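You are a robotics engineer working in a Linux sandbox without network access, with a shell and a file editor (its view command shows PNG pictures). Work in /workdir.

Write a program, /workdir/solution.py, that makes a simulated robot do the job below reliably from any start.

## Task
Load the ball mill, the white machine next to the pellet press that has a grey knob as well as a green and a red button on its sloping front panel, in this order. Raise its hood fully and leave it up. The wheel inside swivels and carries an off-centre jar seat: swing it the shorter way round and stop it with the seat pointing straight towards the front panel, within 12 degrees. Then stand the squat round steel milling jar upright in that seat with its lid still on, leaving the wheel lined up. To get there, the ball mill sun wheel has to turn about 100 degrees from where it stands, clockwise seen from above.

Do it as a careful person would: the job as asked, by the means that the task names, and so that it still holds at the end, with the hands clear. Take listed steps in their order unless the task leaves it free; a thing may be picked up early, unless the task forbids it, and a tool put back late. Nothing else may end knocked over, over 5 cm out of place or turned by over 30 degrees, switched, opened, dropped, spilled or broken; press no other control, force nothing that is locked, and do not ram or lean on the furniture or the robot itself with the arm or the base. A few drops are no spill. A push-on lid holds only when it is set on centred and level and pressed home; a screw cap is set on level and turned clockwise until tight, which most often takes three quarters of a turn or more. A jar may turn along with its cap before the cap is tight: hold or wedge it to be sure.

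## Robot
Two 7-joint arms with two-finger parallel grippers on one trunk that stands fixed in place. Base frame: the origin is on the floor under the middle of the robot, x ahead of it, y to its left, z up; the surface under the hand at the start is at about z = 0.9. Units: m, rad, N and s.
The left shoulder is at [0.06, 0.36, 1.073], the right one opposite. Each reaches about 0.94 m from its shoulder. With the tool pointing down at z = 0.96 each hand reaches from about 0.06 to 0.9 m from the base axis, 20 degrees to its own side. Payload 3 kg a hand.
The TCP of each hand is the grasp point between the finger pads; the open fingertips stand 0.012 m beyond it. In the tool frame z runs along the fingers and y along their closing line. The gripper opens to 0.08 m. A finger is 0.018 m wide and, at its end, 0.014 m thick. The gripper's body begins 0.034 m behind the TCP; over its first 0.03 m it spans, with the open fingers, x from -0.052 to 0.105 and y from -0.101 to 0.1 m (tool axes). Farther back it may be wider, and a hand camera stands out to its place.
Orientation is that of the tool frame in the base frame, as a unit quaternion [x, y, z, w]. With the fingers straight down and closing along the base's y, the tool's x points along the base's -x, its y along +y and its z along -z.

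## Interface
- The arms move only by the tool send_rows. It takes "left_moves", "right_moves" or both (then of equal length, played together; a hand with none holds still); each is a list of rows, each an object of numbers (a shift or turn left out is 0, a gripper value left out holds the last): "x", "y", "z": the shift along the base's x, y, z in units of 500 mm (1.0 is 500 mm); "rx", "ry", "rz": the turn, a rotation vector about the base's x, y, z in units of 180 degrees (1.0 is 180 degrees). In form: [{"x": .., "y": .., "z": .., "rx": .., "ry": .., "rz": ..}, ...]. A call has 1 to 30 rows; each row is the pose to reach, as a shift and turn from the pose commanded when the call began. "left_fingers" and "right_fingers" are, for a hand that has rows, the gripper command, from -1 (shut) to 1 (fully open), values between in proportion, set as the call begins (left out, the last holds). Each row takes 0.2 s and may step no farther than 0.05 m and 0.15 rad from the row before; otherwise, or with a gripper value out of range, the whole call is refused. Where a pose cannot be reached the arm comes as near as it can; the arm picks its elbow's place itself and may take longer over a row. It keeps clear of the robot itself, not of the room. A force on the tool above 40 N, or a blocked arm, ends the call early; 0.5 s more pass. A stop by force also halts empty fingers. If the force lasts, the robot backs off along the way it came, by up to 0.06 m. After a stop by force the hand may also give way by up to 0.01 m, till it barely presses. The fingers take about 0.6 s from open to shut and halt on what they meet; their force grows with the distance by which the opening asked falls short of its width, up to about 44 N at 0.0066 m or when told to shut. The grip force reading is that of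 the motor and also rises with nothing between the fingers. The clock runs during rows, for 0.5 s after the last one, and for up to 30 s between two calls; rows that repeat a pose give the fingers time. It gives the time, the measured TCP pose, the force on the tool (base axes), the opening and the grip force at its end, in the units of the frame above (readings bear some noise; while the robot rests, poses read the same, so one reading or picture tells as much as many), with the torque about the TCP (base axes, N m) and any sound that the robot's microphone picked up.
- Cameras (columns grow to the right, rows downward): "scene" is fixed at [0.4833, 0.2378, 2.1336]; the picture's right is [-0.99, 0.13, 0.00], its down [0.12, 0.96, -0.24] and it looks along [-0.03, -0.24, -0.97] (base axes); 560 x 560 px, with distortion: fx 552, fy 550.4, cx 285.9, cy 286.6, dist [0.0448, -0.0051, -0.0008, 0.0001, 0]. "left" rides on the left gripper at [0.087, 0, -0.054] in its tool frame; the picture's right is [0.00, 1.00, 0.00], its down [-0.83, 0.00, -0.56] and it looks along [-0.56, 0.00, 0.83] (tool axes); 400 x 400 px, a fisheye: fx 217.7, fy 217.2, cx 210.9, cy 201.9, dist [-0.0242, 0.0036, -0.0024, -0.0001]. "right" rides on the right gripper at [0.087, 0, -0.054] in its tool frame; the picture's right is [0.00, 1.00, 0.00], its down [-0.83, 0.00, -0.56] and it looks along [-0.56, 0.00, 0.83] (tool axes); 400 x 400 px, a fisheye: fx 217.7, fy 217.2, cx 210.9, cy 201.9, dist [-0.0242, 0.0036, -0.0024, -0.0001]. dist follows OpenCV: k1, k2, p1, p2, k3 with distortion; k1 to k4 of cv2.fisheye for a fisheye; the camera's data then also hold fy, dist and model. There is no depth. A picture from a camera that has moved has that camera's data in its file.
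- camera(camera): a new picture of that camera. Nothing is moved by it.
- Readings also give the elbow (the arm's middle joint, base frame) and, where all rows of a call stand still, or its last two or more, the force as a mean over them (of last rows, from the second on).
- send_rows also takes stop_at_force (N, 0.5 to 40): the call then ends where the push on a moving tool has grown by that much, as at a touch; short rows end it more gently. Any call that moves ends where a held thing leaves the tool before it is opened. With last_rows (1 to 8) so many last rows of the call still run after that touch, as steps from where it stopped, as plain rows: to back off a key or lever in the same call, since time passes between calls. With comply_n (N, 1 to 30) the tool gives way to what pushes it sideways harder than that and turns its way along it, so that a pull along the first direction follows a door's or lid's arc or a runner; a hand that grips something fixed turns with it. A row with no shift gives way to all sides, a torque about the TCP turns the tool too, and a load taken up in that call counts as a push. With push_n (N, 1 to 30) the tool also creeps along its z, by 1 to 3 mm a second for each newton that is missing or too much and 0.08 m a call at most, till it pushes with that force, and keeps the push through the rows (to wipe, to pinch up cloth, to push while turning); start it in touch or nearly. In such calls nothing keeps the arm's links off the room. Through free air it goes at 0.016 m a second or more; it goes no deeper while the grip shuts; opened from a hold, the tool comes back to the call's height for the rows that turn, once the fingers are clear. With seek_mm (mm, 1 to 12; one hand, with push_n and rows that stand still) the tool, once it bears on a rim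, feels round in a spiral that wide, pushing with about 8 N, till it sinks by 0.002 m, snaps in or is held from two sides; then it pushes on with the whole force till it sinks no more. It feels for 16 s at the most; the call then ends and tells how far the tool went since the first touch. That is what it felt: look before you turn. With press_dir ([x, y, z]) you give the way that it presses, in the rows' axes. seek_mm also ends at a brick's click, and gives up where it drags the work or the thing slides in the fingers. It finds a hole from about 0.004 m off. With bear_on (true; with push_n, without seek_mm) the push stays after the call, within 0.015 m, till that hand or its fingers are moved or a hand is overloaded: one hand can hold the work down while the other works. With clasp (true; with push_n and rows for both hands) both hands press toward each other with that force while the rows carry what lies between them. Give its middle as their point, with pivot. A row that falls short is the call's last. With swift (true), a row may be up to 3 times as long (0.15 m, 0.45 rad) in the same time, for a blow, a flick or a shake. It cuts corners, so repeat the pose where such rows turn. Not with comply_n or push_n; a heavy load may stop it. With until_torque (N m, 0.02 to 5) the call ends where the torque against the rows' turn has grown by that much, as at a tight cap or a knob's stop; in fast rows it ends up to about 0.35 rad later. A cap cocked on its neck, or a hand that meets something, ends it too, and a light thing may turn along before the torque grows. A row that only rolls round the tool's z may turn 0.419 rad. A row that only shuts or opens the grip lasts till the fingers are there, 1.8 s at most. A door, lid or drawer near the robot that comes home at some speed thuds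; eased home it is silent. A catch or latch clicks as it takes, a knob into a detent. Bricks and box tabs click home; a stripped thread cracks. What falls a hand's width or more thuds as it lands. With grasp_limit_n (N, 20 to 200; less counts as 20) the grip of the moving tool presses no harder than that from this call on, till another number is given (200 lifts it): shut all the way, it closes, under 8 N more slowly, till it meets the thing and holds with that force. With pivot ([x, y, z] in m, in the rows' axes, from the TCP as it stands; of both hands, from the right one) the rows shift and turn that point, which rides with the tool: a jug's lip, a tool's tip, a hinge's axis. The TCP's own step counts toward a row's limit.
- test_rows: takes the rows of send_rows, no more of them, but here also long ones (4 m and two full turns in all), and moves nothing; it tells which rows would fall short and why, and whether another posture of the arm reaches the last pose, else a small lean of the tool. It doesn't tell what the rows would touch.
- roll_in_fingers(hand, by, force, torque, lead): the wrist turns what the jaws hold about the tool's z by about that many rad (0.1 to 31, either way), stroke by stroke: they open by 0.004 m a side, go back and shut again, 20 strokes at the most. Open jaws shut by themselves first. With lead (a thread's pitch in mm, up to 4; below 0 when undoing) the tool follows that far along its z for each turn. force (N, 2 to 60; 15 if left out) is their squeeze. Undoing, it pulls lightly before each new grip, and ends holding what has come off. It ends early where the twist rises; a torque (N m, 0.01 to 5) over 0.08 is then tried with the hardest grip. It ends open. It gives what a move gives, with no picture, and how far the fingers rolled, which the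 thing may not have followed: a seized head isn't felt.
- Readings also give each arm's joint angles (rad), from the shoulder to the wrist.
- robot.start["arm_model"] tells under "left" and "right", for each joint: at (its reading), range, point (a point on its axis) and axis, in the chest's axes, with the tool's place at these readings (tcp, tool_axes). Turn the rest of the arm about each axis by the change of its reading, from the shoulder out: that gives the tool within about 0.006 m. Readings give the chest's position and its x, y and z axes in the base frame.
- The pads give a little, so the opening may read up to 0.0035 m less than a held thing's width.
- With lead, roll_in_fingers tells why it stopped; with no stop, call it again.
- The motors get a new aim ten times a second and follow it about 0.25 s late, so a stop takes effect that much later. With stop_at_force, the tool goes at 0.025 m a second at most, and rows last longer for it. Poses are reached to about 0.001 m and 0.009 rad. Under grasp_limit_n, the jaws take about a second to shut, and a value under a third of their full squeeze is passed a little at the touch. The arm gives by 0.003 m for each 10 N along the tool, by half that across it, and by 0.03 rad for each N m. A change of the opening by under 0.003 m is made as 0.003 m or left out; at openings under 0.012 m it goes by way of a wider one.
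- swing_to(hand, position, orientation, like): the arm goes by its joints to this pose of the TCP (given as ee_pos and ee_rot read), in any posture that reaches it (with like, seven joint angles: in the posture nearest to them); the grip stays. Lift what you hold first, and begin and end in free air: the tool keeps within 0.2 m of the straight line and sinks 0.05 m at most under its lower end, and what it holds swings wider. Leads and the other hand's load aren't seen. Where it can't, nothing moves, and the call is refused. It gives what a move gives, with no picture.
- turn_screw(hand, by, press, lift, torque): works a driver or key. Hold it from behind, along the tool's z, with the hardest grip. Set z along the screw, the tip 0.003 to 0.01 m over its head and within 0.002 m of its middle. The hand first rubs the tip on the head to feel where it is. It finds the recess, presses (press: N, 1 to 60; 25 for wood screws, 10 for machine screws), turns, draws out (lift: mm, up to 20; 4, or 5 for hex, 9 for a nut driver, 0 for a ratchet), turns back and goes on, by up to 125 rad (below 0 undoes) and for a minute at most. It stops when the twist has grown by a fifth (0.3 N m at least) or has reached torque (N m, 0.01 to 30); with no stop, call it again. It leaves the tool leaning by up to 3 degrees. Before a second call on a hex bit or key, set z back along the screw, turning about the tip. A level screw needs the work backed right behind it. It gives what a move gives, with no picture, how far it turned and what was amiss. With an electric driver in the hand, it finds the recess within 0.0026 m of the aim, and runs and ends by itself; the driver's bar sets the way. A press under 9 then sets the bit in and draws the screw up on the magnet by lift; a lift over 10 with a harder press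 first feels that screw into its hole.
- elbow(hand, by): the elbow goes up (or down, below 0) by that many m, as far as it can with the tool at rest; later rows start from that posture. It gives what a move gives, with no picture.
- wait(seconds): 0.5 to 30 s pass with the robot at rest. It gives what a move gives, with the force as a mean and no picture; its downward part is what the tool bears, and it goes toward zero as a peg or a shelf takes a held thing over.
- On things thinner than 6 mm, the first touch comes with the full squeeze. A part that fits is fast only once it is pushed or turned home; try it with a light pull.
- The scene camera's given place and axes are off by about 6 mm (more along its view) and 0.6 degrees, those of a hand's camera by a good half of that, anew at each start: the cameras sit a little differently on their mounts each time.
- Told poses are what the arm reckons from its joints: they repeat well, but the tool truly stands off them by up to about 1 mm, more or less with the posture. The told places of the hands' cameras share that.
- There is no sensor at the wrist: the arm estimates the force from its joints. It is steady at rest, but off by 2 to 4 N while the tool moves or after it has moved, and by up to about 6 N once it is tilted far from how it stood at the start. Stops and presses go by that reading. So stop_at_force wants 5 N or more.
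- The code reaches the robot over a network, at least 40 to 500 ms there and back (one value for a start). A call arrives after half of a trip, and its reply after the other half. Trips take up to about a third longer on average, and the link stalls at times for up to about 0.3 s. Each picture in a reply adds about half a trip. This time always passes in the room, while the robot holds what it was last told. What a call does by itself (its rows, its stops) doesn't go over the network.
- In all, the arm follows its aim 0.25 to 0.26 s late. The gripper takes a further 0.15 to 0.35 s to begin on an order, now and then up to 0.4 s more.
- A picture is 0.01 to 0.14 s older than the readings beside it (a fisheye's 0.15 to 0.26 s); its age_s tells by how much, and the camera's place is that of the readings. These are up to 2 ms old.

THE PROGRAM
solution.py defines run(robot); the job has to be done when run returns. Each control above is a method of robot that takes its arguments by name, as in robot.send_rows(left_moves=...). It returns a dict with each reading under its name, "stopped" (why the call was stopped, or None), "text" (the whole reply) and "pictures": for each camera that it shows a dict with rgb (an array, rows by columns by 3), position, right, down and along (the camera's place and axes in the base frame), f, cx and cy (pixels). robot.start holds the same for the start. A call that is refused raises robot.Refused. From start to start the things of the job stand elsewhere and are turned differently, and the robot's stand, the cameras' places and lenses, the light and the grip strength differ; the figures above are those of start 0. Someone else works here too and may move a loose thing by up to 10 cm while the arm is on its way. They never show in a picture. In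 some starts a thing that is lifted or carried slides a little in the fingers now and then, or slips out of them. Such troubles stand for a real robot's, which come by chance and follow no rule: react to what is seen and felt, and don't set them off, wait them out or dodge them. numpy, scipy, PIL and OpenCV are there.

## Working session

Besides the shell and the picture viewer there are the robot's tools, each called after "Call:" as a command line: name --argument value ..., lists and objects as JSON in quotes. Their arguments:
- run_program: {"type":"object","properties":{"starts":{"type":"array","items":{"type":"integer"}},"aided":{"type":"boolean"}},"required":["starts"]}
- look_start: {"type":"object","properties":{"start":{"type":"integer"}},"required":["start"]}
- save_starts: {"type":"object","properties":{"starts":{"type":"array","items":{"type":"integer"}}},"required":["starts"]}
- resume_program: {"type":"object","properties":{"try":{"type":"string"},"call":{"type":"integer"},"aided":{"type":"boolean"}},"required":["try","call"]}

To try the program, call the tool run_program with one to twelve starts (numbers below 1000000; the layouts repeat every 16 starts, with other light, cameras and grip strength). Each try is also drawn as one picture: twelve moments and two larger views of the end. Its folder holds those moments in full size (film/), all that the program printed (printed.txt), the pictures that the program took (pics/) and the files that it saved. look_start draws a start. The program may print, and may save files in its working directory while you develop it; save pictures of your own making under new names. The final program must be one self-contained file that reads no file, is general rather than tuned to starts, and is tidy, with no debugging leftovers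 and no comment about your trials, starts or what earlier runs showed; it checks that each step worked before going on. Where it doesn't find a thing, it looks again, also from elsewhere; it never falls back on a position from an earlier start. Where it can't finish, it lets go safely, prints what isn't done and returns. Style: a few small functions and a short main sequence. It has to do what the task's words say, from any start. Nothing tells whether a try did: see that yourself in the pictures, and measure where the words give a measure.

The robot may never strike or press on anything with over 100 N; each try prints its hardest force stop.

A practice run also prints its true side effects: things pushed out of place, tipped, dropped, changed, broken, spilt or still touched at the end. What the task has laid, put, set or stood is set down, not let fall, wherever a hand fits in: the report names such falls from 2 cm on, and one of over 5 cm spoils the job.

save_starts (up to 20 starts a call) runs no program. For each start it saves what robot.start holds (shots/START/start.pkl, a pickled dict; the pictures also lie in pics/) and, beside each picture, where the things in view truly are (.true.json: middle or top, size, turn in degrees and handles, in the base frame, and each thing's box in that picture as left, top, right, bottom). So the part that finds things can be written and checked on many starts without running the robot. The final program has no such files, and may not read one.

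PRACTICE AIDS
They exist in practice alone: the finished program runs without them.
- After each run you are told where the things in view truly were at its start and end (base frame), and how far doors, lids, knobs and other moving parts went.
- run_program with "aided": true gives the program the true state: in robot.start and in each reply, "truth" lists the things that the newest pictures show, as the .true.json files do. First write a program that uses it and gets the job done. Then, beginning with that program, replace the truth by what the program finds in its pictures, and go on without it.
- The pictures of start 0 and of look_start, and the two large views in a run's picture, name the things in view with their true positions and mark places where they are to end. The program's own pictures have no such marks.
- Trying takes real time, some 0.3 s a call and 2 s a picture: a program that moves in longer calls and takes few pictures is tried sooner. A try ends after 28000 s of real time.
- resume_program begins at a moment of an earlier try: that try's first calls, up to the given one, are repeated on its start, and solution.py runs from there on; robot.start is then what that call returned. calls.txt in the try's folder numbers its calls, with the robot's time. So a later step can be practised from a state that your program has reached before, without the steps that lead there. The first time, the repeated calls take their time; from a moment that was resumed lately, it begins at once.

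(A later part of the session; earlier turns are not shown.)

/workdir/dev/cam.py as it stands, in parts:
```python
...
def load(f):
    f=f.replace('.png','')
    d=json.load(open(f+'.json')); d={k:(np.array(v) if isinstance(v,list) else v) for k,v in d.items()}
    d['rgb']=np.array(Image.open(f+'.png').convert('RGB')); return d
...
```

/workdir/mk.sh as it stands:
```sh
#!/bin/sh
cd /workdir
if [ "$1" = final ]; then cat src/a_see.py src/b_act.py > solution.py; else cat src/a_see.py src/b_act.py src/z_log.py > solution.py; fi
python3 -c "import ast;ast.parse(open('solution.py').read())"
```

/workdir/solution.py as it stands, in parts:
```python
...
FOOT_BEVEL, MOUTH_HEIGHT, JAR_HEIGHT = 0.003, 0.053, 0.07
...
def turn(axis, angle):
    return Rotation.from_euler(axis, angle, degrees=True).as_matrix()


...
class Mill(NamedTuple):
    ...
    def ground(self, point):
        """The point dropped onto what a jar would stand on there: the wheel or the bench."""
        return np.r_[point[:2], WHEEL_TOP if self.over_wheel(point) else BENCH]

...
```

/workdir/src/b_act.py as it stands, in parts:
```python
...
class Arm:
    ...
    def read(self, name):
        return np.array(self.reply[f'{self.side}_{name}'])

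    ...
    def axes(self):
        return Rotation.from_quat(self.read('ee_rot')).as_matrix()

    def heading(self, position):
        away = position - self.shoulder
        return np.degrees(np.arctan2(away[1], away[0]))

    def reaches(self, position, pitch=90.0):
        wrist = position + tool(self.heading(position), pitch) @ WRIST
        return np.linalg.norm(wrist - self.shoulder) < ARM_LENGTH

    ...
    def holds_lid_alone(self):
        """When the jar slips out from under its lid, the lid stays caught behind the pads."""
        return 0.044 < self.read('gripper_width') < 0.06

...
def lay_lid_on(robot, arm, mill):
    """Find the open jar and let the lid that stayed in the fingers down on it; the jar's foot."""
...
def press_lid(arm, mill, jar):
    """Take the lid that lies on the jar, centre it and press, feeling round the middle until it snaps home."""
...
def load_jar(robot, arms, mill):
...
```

```bash
cd /workdir && ./mk.sh final && wc solution.py && awk 'length>120' solution.py; python3 -m pyflakes solution.py 2>&1 | head; sed -n '/^# -* arms/,$p' solution.py
```

```text
  772  4101 34452 solution.py
python3.13: No module named pyflakes
# ---------------------------------------------------------------- arms

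class Arm:
    """One arm with its gripper and camera."""

    def __init__(self, robot, side):
        self.robot, self.side, self.reply = robot, side, robot.start
        self.outward = 1 if side == 'left' else -1
        self.shoulder = np.add(robot.start['chest position'], robot.start['arm_model'][side]['point'][1])
        self.camera_error = np.zeros(6)
        self.taken_from = None
        self.lid_off = False

    def note(self, reply):
        """Keep the readings; the jar's lid pops as it comes off and snaps as it goes home."""
        self.reply = reply
        heard = str(reply.get('heard'))
        if 'pop' in heard or 'snap' in heard:
            self.lid_off = heard.rfind('pop') > heard.rfind('snap')

    def read(self, name):
        return np.array(self.reply[f'{self.side}_{name}'])

    @property
    def position(self):
        return self.read('ee_pos')

    @property
    def axes(self):
        return Rotation.from_quat(self.read('ee_rot')).as_matrix()

    def heading(self, position):
        away = position - self.shoulder
        return np.degrees(np.arctan2(away[1], away[0]))

    def reaches(self, position, pitch=90.0):
        wrist = position + tool(self.heading(position), pitch) @ WRIST
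        return np.linalg.norm(wrist - self.shoulder) < ARM_LENGTH

    def within_reach(self, position):
        """The position, drawn in towards the shoulder as far as a hand that points down needs."""
        while not self.reaches(position):
            position = position - turn('z', self.heading(position)) @ [0.005, 0, 0]
        return position

    def rows(self, poses):
        rows = [np.r_[(position - self.position) / 0.5, Rotation.from_matrix(axes @ self.axes.T).as_rotvec() / np.pi]
                for position, axes in poses]
        return {f'{self.side}_moves': [dict(zip(('x', 'y', 'z', 'rx', 'ry', 'rz'), row.tolist())) for row in rows]}

    def can_follow(self, poses):
        return 'every row is in reach' in self.robot.test_rows(**self.rows(poses))['text']

    def follow(self, poses, fingers=None, **options):
        """Play one row for each (position, axes); True if nothing stopped the arm."""
        if fingers is not None:
            options[f'{self.side}_fingers'] = 2 * fingers / FULL_OPENING - 1
        self.note(self.robot.send_rows(**self.rows(poses), **options))
        return not self.reply['stopped']

    def try_move(self, position, axes=None, step=0.04, **options):
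        """Go straight to a pose; True if the hand got there unhindered."""
        axes = self.axes if axes is None else axes
        for _ in range(6):
            shift, spin = position - self.position, Rotation.from_matrix(axes @ self.axes.T).as_rotvec()
            count = int(max(np.linalg.norm(shift) / step, np.linalg.norm(spin) / 0.12)) + 1
            poses = [(self.position + shift * part, Rotation.from_rotvec(spin * part).as_matrix() @ self.axes)
                     for part in np.arange(1, count + 1)[:25] / count]
            if not self.follow(poses, **options):
                return False
            if count == len(poses):
                break
        return np.linalg.norm(position - self.position) < 0.005

    def move(self, position, axes=None, **options):
        """Go through free air to a pose, or as near to it as the arm can."""
        self.try_move(position, axes, **options)
        if self.reply['stopped']:
            raise Trouble(f'the {self.side} arm was stopped on its way')

    def rise(self, height, **options):
        self.move(self.within_reach(np.r_[self.position[:2], max(height, self.position[2])]), **options)

    def raise_elbow(self):
        self.note(self.robot.elbow(hand=self.side, by=0.3))

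    def grip(self, opening, **options):
        self.follow([(self.position, self.axes)] * 4, fingers=opening, **options)

    def holds(self, width):
        return abs(self.read('gripper_width') + 0.0005 - width) < 0.003

    def holds_lid_alone(self):
        """When the jar slips out from under its lid, the lid stays caught behind the pads."""
        return 0.044 < self.read('gripper_width') < 0.06

    def look(self):
        self.note(self.robot.wait(seconds=0.5))
        return remount(self.robot.camera(camera=self.side)['pictures'][self.side], self.camera_error)

    def look_down(self, position, turned=0.0):
        position = self.within_reach(position)
        self.move(position, tool(self.heading(position) + turned))
        return self.look()

    def park(self):
        """Lift the hand and draw it back to its own side, out of the scene camera's way."""
        spot = self.shoulder + [0.25, 0.18 * self.outward, 0.35]
        if np.linalg.norm(spot - self.position) > 0.01:
            if self.position[2] < VIEW_HEIGHT:
                self.rise(VIEW_HEIGHT)
            self.rise(spot[2])
            self.move(spot, tool(0))


def pictures_of(robot, arm, spots):
    """The scene camera's picture, then the hand camera's from each spot, for as long as more are wanted."""
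    yield robot.camera(camera='scene')['pictures']['scene']
    for spot in spots:
        yield arm.look_down(np.array(spot))


# ---------------------------------------------------------------- finding the mill

def find_mill(robot, arm):
    for picture in pictures_of(robot, arm, [(0.45, 0.2, 1.42), (0.45, 0.0, 1.42), (0.55, 0.1, 1.36)]):
        mill = spot_mill(picture)
        if mill:
            arm.move(mill.place([-0.2, 0, 1.36]), tool(0))
            with suppress(Trouble):
                return survey(arm, mill, 1.26)
            arm.rise(1.36)
    raise Trouble('the ball mill was not found')


def survey(arm, mill, height=VIEW_HEIGHT):
    """Measure the mill with the hand turned three ways, which also calibrates the hand's camera."""
    arm.grip(FULL_OPENING)
    for turns in ((75, -75, 0), (-50, 50, 15)):
        pictures = [arm.look_down(mill.place([-0.085, 0, height]), turned) for turned in turns]
        found, error, score = measure_mill(pictures, mill)
        if score > 0.5:
            arm.camera_error = arm.camera_error + error
            return found
    raise Trouble('the wheel could not be measured')


# ---------------------------------------------------------------- the hood

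def hood_angle(arm, mill):
    """How far the hood is open, seen from in front of the space that it sweeps."""
    arm.move(mill.place([-0.26, 0, 1.36]), tool(mill.yaw, 35), fingers=0)
    box = np.vstack([rectangle(*HOOD_RIM), rectangle(*HOOD_TOP)])
    resting = np.r_[np.arange(-2, 2, 0.5), np.arange(HOOD_STAYS - 10, HOOD_OPEN + 4, 0.5)]  # in between it falls shut
    return best_match(arm.look(), resting, lambda angle: mill.on_hood(box, angle))[0]


def lift_by_handle(arm, mill):
    """Take the shut hood by its bar and lift it to where it balances, or as near to that as the arm reaches."""
    def pitch(angle):
        return 35 - 20 * angle / HOOD_BALANCED

    def pose(angle, back=0.0):
        axes = tool(mill.yaw, pitch(angle), -90)
        return mill.on_hood(HANDLE, angle) - back * axes[:, 2], axes

    arm.move(*pose(0, 0.07), fingers=0.04)
    if arm.try_move(*pose(0), step=0.01):
        arm.grip(0, grasp_limit_n=20)
    if arm.holds(HANDLE_WIDTH):
        end = max(a for a in range(HOOD_BALANCED + 1) if arm.reaches(pose(a)[0], pitch(a)))
        arm.follow([pose(a) for a in np.linspace(0, end, 31)[1:]])
        reached = min(range(end + 1), key=lambda a: np.linalg.norm(pose(a)[0] - arm.position))
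        if reached < HOOD_STAYS:
            arm.follow([pose(a) for a in np.linspace(reached, 0, 31)[1:]])
    arm.grip(0.035)
    arm.move(arm.position - 0.07 * arm.axes[:, 2], step=0.02)


def push_hood(arms, mill, start):
    """The handle goes out of reach, so ease the hood on by the rim of its side; True if its stop was felt.

    The right arm does it where it can reach, since the press's pump lever stands close to the left one's way.
    """
    def rim(arm, angle):
        return mill.on_hood([0, arm.outward * (HOOD_RIM[2] - 0.004), HOOD_RIM[3]], angle)

    def pose(angle):
        axes = tool(arm.heading(rim(arm, HOOD_OPEN)), 20)
        return rim(arm, angle) - 0.018 * axes[:, 2], axes

    left, right = arms
    arm = right if right.reaches(rim(right, HOOD_OPEN + 2), 20) else left
    start = min(start, HOOD_OPEN - 3)
    arm.move(*pose(start - 12), fingers=0)
    arm.move(*pose(start - 6), step=0.01)
    felt = (arm.follow([pose(a) for a in np.linspace(start - 6, HOOD_OPEN - 3, 26)[1:]])
            and not arm.follow([pose(a) for a in np.linspace(HOOD_OPEN - 3, HOOD_OPEN + 5, 31)[1:]], stop_at_force=10))
    arm.move(*pose(start - 12))
    right.park()
    return felt


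def raise_hood(arms, mill):
    at_stop = False
    for _ in range(7):
        angle = hood_angle(arms[0], mill)
        if at_stop and angle > HOOD_OPEN - 3:
            return
        if angle < HOOD_STAYS / 2:
            lift_by_handle(arms[0], mill)
        else:
            at_stop = push_hood(arms, mill, angle)
    raise Trouble('the hood would not go all the way up')


# ---------------------------------------------------------------- the wheel

def swing_wheel(arm, mill):
    """Put the fingertips into the seat and lead it round to the front by the shorter way."""
    def pose(angle, height=SEAT_TOP - 0.004):
        return mill._replace(wheel=angle).seat(height), tool(mill.yaw - 10, 75)

    start = (mill.wheel + 180) % 360 - 180
    arm.move(*pose(start, VIEW_HEIGHT - 0.01))
    arm.grip(0.028)
    if arm.try_move(*pose(start), step=0.005, stop_at_force=8):
        play = 4 * np.sign(start)
        arm.follow([pose(a) for a in np.linspace(start, -play, 26)[1:]] + [pose(-play)] * 2 + [pose(0)])
    arm.rise(VIEW_HEIGHT, step=0.02)


def line_up_wheel(arm, mill):
    for _ in range(5):
        if abs(mill.wheel) < 5:
            return mill
        swing_wheel(arm, mill)
        mill = survey(arm, mill)
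    raise Trouble('the wheel would not line up')


# ---------------------------------------------------------------- reaching the jar

def look_closer(arm, mill, near, lidded=True):
    """The jar's foot, or None, and the clutter round it, as the hand's camera sees them from above `near`."""
    picture = arm.look_down(near * [1, 1, 0] + max(VIEW_HEIGHT + 0.03, near[2] + 0.16) * UP)
    jar = spot_jar(picture, mill, near, 0.14, lidded)
    return jar, spot_clutter(picture, near if jar is None else jar)


def find_jar(robot, arm, mill, lidded=True):
    """The jar's foot and the clutter round it."""
    arm.park()
    spots = [mill.place([x, y, 1.3]) for x, y in ((-0.25, -0.3), (-0.2, -0.45), (-0.3, -0.1), (-0.1, -0.1))]
    for picture in pictures_of(robot, arm, spots):
        near = spot_jar(picture, mill, mill.place([-0.1, -0.2, BENCH]), 0.4, lidded)
        if near is not None:
            jar, clutter = look_closer(arm, mill, near, lidded)
            if jar is not None:
                return jar, clutter
    raise Trouble('the jar was not found standing upright')


def clearance(arm, foot, yaw, mill, clutter):
    """The least gap round the hand and wrist when they hold a jar at `foot`."""
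    grasp = foot + BODY_GRIP * UP
    balls = np.vstack([grasp + HAND_BALLS[:, :3] @ tool(yaw).T,
                       grasp + WRIST_BALLS[:, :3] * [1, arm.outward, 1] @ tool(arm.heading(foot)).T])
    gaps = mill.distance(balls)
    if len(clutter):
        offsets = balls[:, None] - clutter
        offsets[..., 2] = np.maximum(offsets[..., 2] - 0.035, 0)
        gaps = np.minimum(gaps, np.linalg.norm(offsets, axis=2).min(1))
    return (gaps - np.r_[HAND_BALLS[:, 3], WRIST_BALLS[:, 3]]).min()


def best_grasp(arm, foot, mill, clutter, tested=True):
    """The gap and the hand's axes for the roomiest grasp at `foot`; plenty of room counts as 0.03."""
    yaws = arm.heading(foot) + np.array(sorted(range(-100, 101, 5), key=abs))
    gaps = np.array([min(clearance(arm, foot, yaw, mill, clutter), 0.03) for yaw in yaws])
    if arm.reaches(foot + 0.15 * UP):
        for k in np.argsort(-gaps, kind='stable')[:24:3]:
            if not tested or arm.can_follow([(foot + height * UP, tool(yaws[k])) for height in (0.15, BODY_GRIP)]):
                return gaps[k], tool(yaws[k])
    return -1.0, None


def choose_arm(arms, jar, mill, clutter):
    """An arm that can take the jar, if possible one that also reaches the seat."""
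    def merit(arm):
        gap, _ = best_grasp(arm, jar, mill, clutter)
        return gap > 0.002, arm.reaches(mill.seat(CARRY_HEIGHT)), min(gap, 0.012)
    return max(arms, key=merit)


def hover(arm, mill, near, lidded=True):
    """Bring the hand over the jar, looking as it goes; the jar's foot and the hand's axes, or None twice."""
    jar, clutter = look_closer(arm, mill, near, lidded)
    gap, axes = (-1.0, None) if jar is None else best_grasp(arm, jar, mill, clutter)
    if gap < 0:
        return None, None
    arm.move(arm.within_reach(np.r_[jar[:2], max(jar[2] + 0.15, VIEW_HEIGHT - 0.03)]), axes)
    arm.raise_elbow()
    arm.move(jar + 0.15 * UP, axes)
    return spot_jar(arm.look(), mill, jar, 0.02, lidded), axes


def close_on(arm, foot, axes, height):
    """Lower the open fingers round the jar and shut them `height` over its foot."""
    arm.move(foot + 0.11 * UP, axes, fingers=FULL_OPENING)
    if arm.try_move(foot + height * UP, axes, step=0.004, stop_at_force=8):
        arm.grip(0, grasp_limit_n=200)


# ---------------------------------------------------------------- moving the jar

def carry(arm, position, axes):
    """Move with the jar; a jolt as it slides stops the arm, which then grips afresh. False once it is lost."""
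    for _ in range(3):
        if not arm.holds(2 * JAR_RADIUS):
            return False
        if arm.try_move(position, axes, step=0.02, fingers=0):
            return arm.holds(2 * JAR_RADIUS)
    return False


def pick_jar(arm, mill, near):
    """Take the jar by its body and lift it higher than the mill's rim."""
    jar, axes = hover(arm, mill, near)
    if jar is None:
        return False
    close_on(arm, jar, axes, BODY_GRIP)
    if not arm.holds(2 * JAR_RADIUS):
        arm.grip(FULL_OPENING)
        return False
    arm.taken_from = jar, axes
    return (carry(arm, np.r_[jar[:2], min(jar[2] + 0.15, CARRY_HEIGHT)], axes)
            and carry(arm, arm.within_reach(np.r_[jar[:2], CARRY_HEIGHT]), axes))


def set_down(arm, foot, axes):
    """Stand the jar at `foot` and open the fingers."""
    path = [np.r_[arm.position[:2], CARRY_HEIGHT], np.r_[foot[:2], CARRY_HEIGHT], foot + (BODY_GRIP + 0.018) * UP]
    if all(carry(arm, arm.within_reach(position), axes) for position in path):
        arm.try_move(foot + (BODY_GRIP - 0.001) * UP, axes, step=0.0015, stop_at_force=14)
        arm.grip(FULL_OPENING)


def hand_over(arm, arms, mill, clutter):
    """Stand the jar on the bench in front of the mill, where the other arm can take it."""
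    spots = [mill.place([-0.345, y, BENCH]) for y in np.arange(-0.3, -0.1, 0.02)]
    foot = max(spots, key=lambda spot: min(best_grasp(a, spot, mill, clutter, tested=False)[0] for a in arms))
    gap, axes = best_grasp(arm, foot, mill, clutter)
    if gap > 0:
        set_down(arm, foot, axes)


def seat_jar(arm, mill):
    """Lower the jar into the seat until the fingertips are nearly on its rim, and let go."""
    axes = tool(arm.heading(mill.seat(0)))
    if not carry(arm, mill.seat(CARRY_HEIGHT), axes):
        return
    foot = spot_held_foot(arm.look(), arm.position, arm.axes)
    for nudge in NUDGES:
        aim = mill.seat(0) + (axes @ (1.5 * nudge) - foot) * [1, 1, 0]
        if not carry(arm, aim + CARRY_HEIGHT * UP, axes):
            return
        arm.try_move(aim + (SEAT_TOP + FINGERTIP + 0.0015) * UP, axes, step=0.002, stop_at_force=10)
        if arm.holds(2 * JAR_RADIUS) and arm.position[2] < SEAT_TOP + BODY_GRIP - 0.02:
            return arm.grip(FULL_OPENING)


def jar_is_seated(arm, mill):
    """Whether the jar is seen in the seat, with its lid, and the seat still at the front."""
    arm.rise(VIEW_HEIGHT + 0.03, step=0.02)
    for turned in (0, 50, -50):
        picture = arm.look_down(mill.seat(VIEW_HEIGHT + 0.03), turned)
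        jar = spot_jar(picture, mill, mill.seat(WHEEL_TOP), 0.008)
        if jar is not None:
            return np.linalg.norm(jar - mill._replace(wheel=0).seat(WHEEL_TOP)) < SEAT_OFFSET * np.radians(11)
    return False


# ---------------------------------------------------------------- a lid that comes off as the jar slips

def lay_lid_on(robot, arm, mill):
    """Find the open jar and let the lid that stayed in the fingers down on it; the jar's foot."""
    jar, axes = hover(arm, mill, mill.ground(arm.position), lidded=False)
    if jar is None:
        jar, axes = hover(arm, mill, find_jar(robot, arm, mill, lidded=False)[0], lidded=False)
    if jar is None:
        raise Trouble('the jar slipped out from under its lid and cannot be reached')
    arm.move(jar + (LID_GRIP + 0.015) * UP, axes)
    arm.try_move(jar + LID_GRIP * UP, axes, step=0.002, stop_at_force=8)
    arm.grip(FULL_OPENING)
    return jar


def press_lid(arm, mill, jar):
    """Take the lid that lies on the jar, centre it and press, feeling round the middle until it snaps home."""
    axes, arm.lid_off = arm.axes, True
    arm.move(jar + 0.15 * UP, axes, step=0.02)
    lid = spot_jar(arm.look(), mill, jar, 0.03)
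    if lid is not None:
        close_on(arm, lid, axes, LID_GRIP)
    for nudge in NUDGES:
        if arm.holds(2 * LID_RADIUS) and arm.lid_off:
            arm.move(np.r_[arm.position[:2], jar[2] + LID_GRIP + 0.003], axes)
            arm.move(jar + axes @ nudge + (LID_GRIP + 0.003) * UP, axes)
            arm.try_move(arm.position - 0.02 * UP, axes, step=0.001, stop_at_force=36)
    arm.move(np.r_[arm.position[:2], jar[2] + LID_GRIP], axes)
    arm.grip(FULL_OPENING)
    if arm.lid_off:
        raise Trouble('the lid came off as the jar slipped and would not go back on')


# ---------------------------------------------------------------- the job

def load_jar(robot, arms, mill):
    left, right = arms
    for _ in range(7):
        jar, clutter = find_jar(robot, left, mill)
        left.park()
        arm = choose_arm(arms, jar, mill, clutter)
        if arm is right:
            mill = survey(right, mill)
        if pick_jar(arm, mill, jar):
            if arm.reaches(mill.seat(CARRY_HEIGHT)):
                seat_jar(arm, mill)
            else:
                hand_over(arm, arms, mill, clutter)
        if arm.holds(2 * JAR_RADIUS):
            set_down(arm, *arm.taken_from)
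        if arm.holds_lid_alone():
            press_lid(arm, mill, lay_lid_on(robot, arm, mill))
        elif arm.lid_off:
            press_lid(arm, mill, mill.ground(arm.position))
        done = mill.over_wheel(arm.position) and jar_is_seated(arm, mill)
        arm.park()
        if done:
            return
        mill = line_up_wheel(left, survey(left, mill))
    raise Trouble('the jar could not be stood in the seat')


def let_go(arm):
    """Put down what the hand still holds, where it was taken from, and withdraw."""
    with suppress(Trouble, arm.robot.Refused):
        if arm.holds(2 * JAR_RADIUS):
            set_down(arm, *arm.taken_from)
        if arm.holds_lid_alone():
            foot, axes = arm.taken_from
            arm.rise(CARRY_HEIGHT)
            arm.move(np.r_[foot[:2], arm.position[2]], axes)
            arm.try_move(foot + FINGERTIP * UP, axes, step=0.004, stop_at_force=8)
        arm.grip(FULL_OPENING)
        arm.park()


def run(robot):
    arms = left, right = Arm(robot, 'left'), Arm(robot, 'right')
    to_do = ['raising the hood', 'lining up the wheel', 'standing the jar in the seat']
    try:
        left.park()
        right.park()
        mill = find_mill(robot, left)
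        raise_hood(arms, mill)
        to_do.pop(0)
        mill = line_up_wheel(left, mill)
        to_do.pop(0)
        load_jar(robot, arms, mill)
        print('Done: the hood is up and the jar stands in the seat at the front.')
    except (Trouble, robot.Refused) as trouble:
        print(f'Not done: {", ".join(to_do)} ({trouble}).')
        for arm in arms:
            let_go(arm)
```

```bash
cd /workdir && python3 - <<'E'
import pickle,glob,numpy as np
out=[]
for run in sorted(glob.glob('runs/03[0-7]_*'),key=lambda r:int(r.split('start')[1])%16):
    try: L=pickle.load(open(run+'/log.pkl','rb'))
    except Exception: continue
    k=[i for i,r in enumerate(L) if r['call']=='send_rows' and len(r['kw'].get('left_moves',[]))==30 and 'stop_at_force' not in r['kw']]
    if not k: continue
    k=k[0]
    h=lambda r:[t['now'] for t in r.get('truth',[]) if t['name']=='ball mill hood']
    s=int(run.split('start')[1])
    out.append(f"{s%16}/{s}: {[h(r)[0] for r in L[k:k+6:2]+[L[k+5]] if h(r)]} F{np.round(np.subtract(L[k]['left_ft_force'],L[k+2]['left_ft_force']),0)[[0,2]]}")
print('\n'.join(out))
E
```

```text
0/16: [74.4, 74.3, 74.3, 74.3] F[-2. -2.]
0/0: [74.1, 74.0, 74.0, 74.0] F[-1. -2.]
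0/32: [74.3, 74.3, 74.3, 74.3] F[-0. -1.]
1/33: [74.1, 74.0, 74.0, 74.0] F[-5. -2.]
1/1: [73.9, 73.5, 73.5, 73.5] F[-4. -1.]
1/49: [74.1, 73.8, 73.8, 73.8] F[-3. -3.]
2/50: [73.9, 73.7, 73.7, 73.7] F[-3. -0.]
2/2: [74.1, 74.1, 74.1, 74.1] F[-5.  0.]
3/19: [73.0, 72.8, 72.8, 72.8] F[-4. -4.]
3/19: [73.0, 72.8, 72.8, 72.8] F[-1. -3.]
3/3: [73.0, 73.0, 73.0, 73.0] F[-5. -2.]
3/67: [73.2, 73.0, 73.0, 73.0] F[-2. -5.]
4/52: [73.9, 73.5, 73.5, 73.5] F[-4.  0.]
4/4: [74.5, 74.4, 74.4, 74.4] F[-2. -4.]
5/5: [74.4, 74.6, 74.6, 74.6] F[-5. -4.]
5/37: [74.2, 74.2, 74.2, 74.2] F[-3. -2.]
6/22: [68.0, 68.1, 68.1, 68.1] F[-5. -1.]
6/22: [68.0, 68.1, 68.1, 68.1] F[-5. -3.]
6/6: [68.1, 68.0, 68.0, 68.0] F[-5.  1.]
6/22: [67.9, 68.0, 68.0, 68.0] F[-1. -2.]
7/7: [74.3, 74.4, 74.4, 74.4] F[-6. -3.]
7/55: [74.4, 74.3, 74.3, 74.3] F[-3. -4.]
8/40: [73.9, 73.6, 73.6, 73.6] F[-4. -1.]
8/8: [74.0, 73.7, 73.7, 73.7] F[-4. -2.]
8/56: [74.2, 74.2, 74.2, 74.2] F[-4. -0.]
9/9: [74.2, 74.0, 74.0, 74.0] F[-4. -2.]
9/57: [74.3, 74.1, 74.1, 74.1] F[0. 1.]
10/10: [74.2, 74.2, 74.2, 74.2] F[-5. -2.]
11/27: [74.8, 74.7, 74.7, 74.7] F[-2. -4.]
11/27: [74.3, 74.0, 74.0, 74.0] F[-1. -1.]
11/11: [74.1, 73.9, 73.9, 73.9] F[-3. -0.]
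11/27: [74.9, 74.9, 74.9, 74.9] F[-3. -6.]
12/28: [74.1, 74.2, 74.2, 74.2] F[-3. -2.]
12/12: [74.1, 74.1, 74.1, 74.1] F[-2. -2.]
12/44: [74.1, 74.0, 74.0, 74.0] F[-4. -2.]
12/28: [74.3, 74.2, 74.2, 74.2] F[-3. -2.]
13/29: [74.7, 74.7, 74.7, 74.7] F[-1. -6.]
13/45: [74.1, 74.1, 74.1, 74.1] F[-4. -0.]
13/13: [74.6, 74.6, 74.6, 74.6] F[-2. -2.]
14/46: [71.5, 71.5, 71.5, 71.5] F[-3. -2.]
14/30: [71.3, 71.3, 71.3, 71.3] F[-4. -3.]
14/62: [71.5, 71.5, 71.5, 71.5] F[-4. -2.]
14/30: [71.3, 71.2, 71.2, 71.2] F[-3. -1.]
14/14: [71.3, 71.3, 71.3, 71.3] F[-3. -0.]
15/15: [74.3, 74.3, 74.3, 74.3] F[-3. -4.]
```

```bash
cd /workdir && python3 - <<'E'
s=open('src/b_act.py').read()
def rep(a,b,n=1):
    global s
    assert s.count(a)==n,(a,s.count(a))
    s=s.replace(a,b)
rep('''        while not self.reaches(position):
            position = position - turn('z', self.heading(position)) @ [0.005, 0, 0]
        return position
''','''        inwards = turn('z', self.heading(position)) @ [-0.005, 0, 0]
        return next(filter(self.reaches, (position + k * inwards for k in range(200))), position)
''')
rep('''looking as it goes; the jar's foot and the hand's axes, or None twice."""''','''looking as it goes; the jar's foot (None if not to be had) and the hand's axes."""''')
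rep('''        if arm.holds_lid_alone():
            press_lid(arm, mill, lay_lid_on(robot, arm, mill))
        elif arm.lid_off:
            press_lid(arm, mill, mill.ground(arm.position))
''','''        restore_lid(robot, arm, mill)
''')
rep('''would not go back on')

''','''would not go back on')


def restore_lid(robot, arm, mill):
    """Put back a lid that stayed in the fingers, or that sprang loose on the jar which the hand has just put down."""
    below = mill.ground(arm.position)
    if arm.holds_lid_alone():
        press_lid(arm, mill, lay_lid_on(robot, arm, mill))
    elif arm.lid_off and arm.position[2] < below[2] + JAR_HEIGHT:
        press_lid(arm, mill, below)

''')
rep('''def load_jar(robot, arms, mill):
''','''def load_jar(robot, arms, mill):
    """Bring the jar to the seat; after a hand-over, a miss or a slip, check the wheel and look for it afresh."""
''')
open('src/b_act.py','w').write(s)
E
./mk.sh final; awk 'length>120' solution.py; grep -n "print\|open(\|pickle" solution.py; python3 -c "import solution"; md5sum solution.py
```

```text
774:        print('Done: the hood is up and the jar stands in the seat at the front.')
776:        print(f'Not done: {", ".join(to_do)} ({trouble}).')
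d56f331922eede237eec5bb0e1c16a4a  solution.py
```

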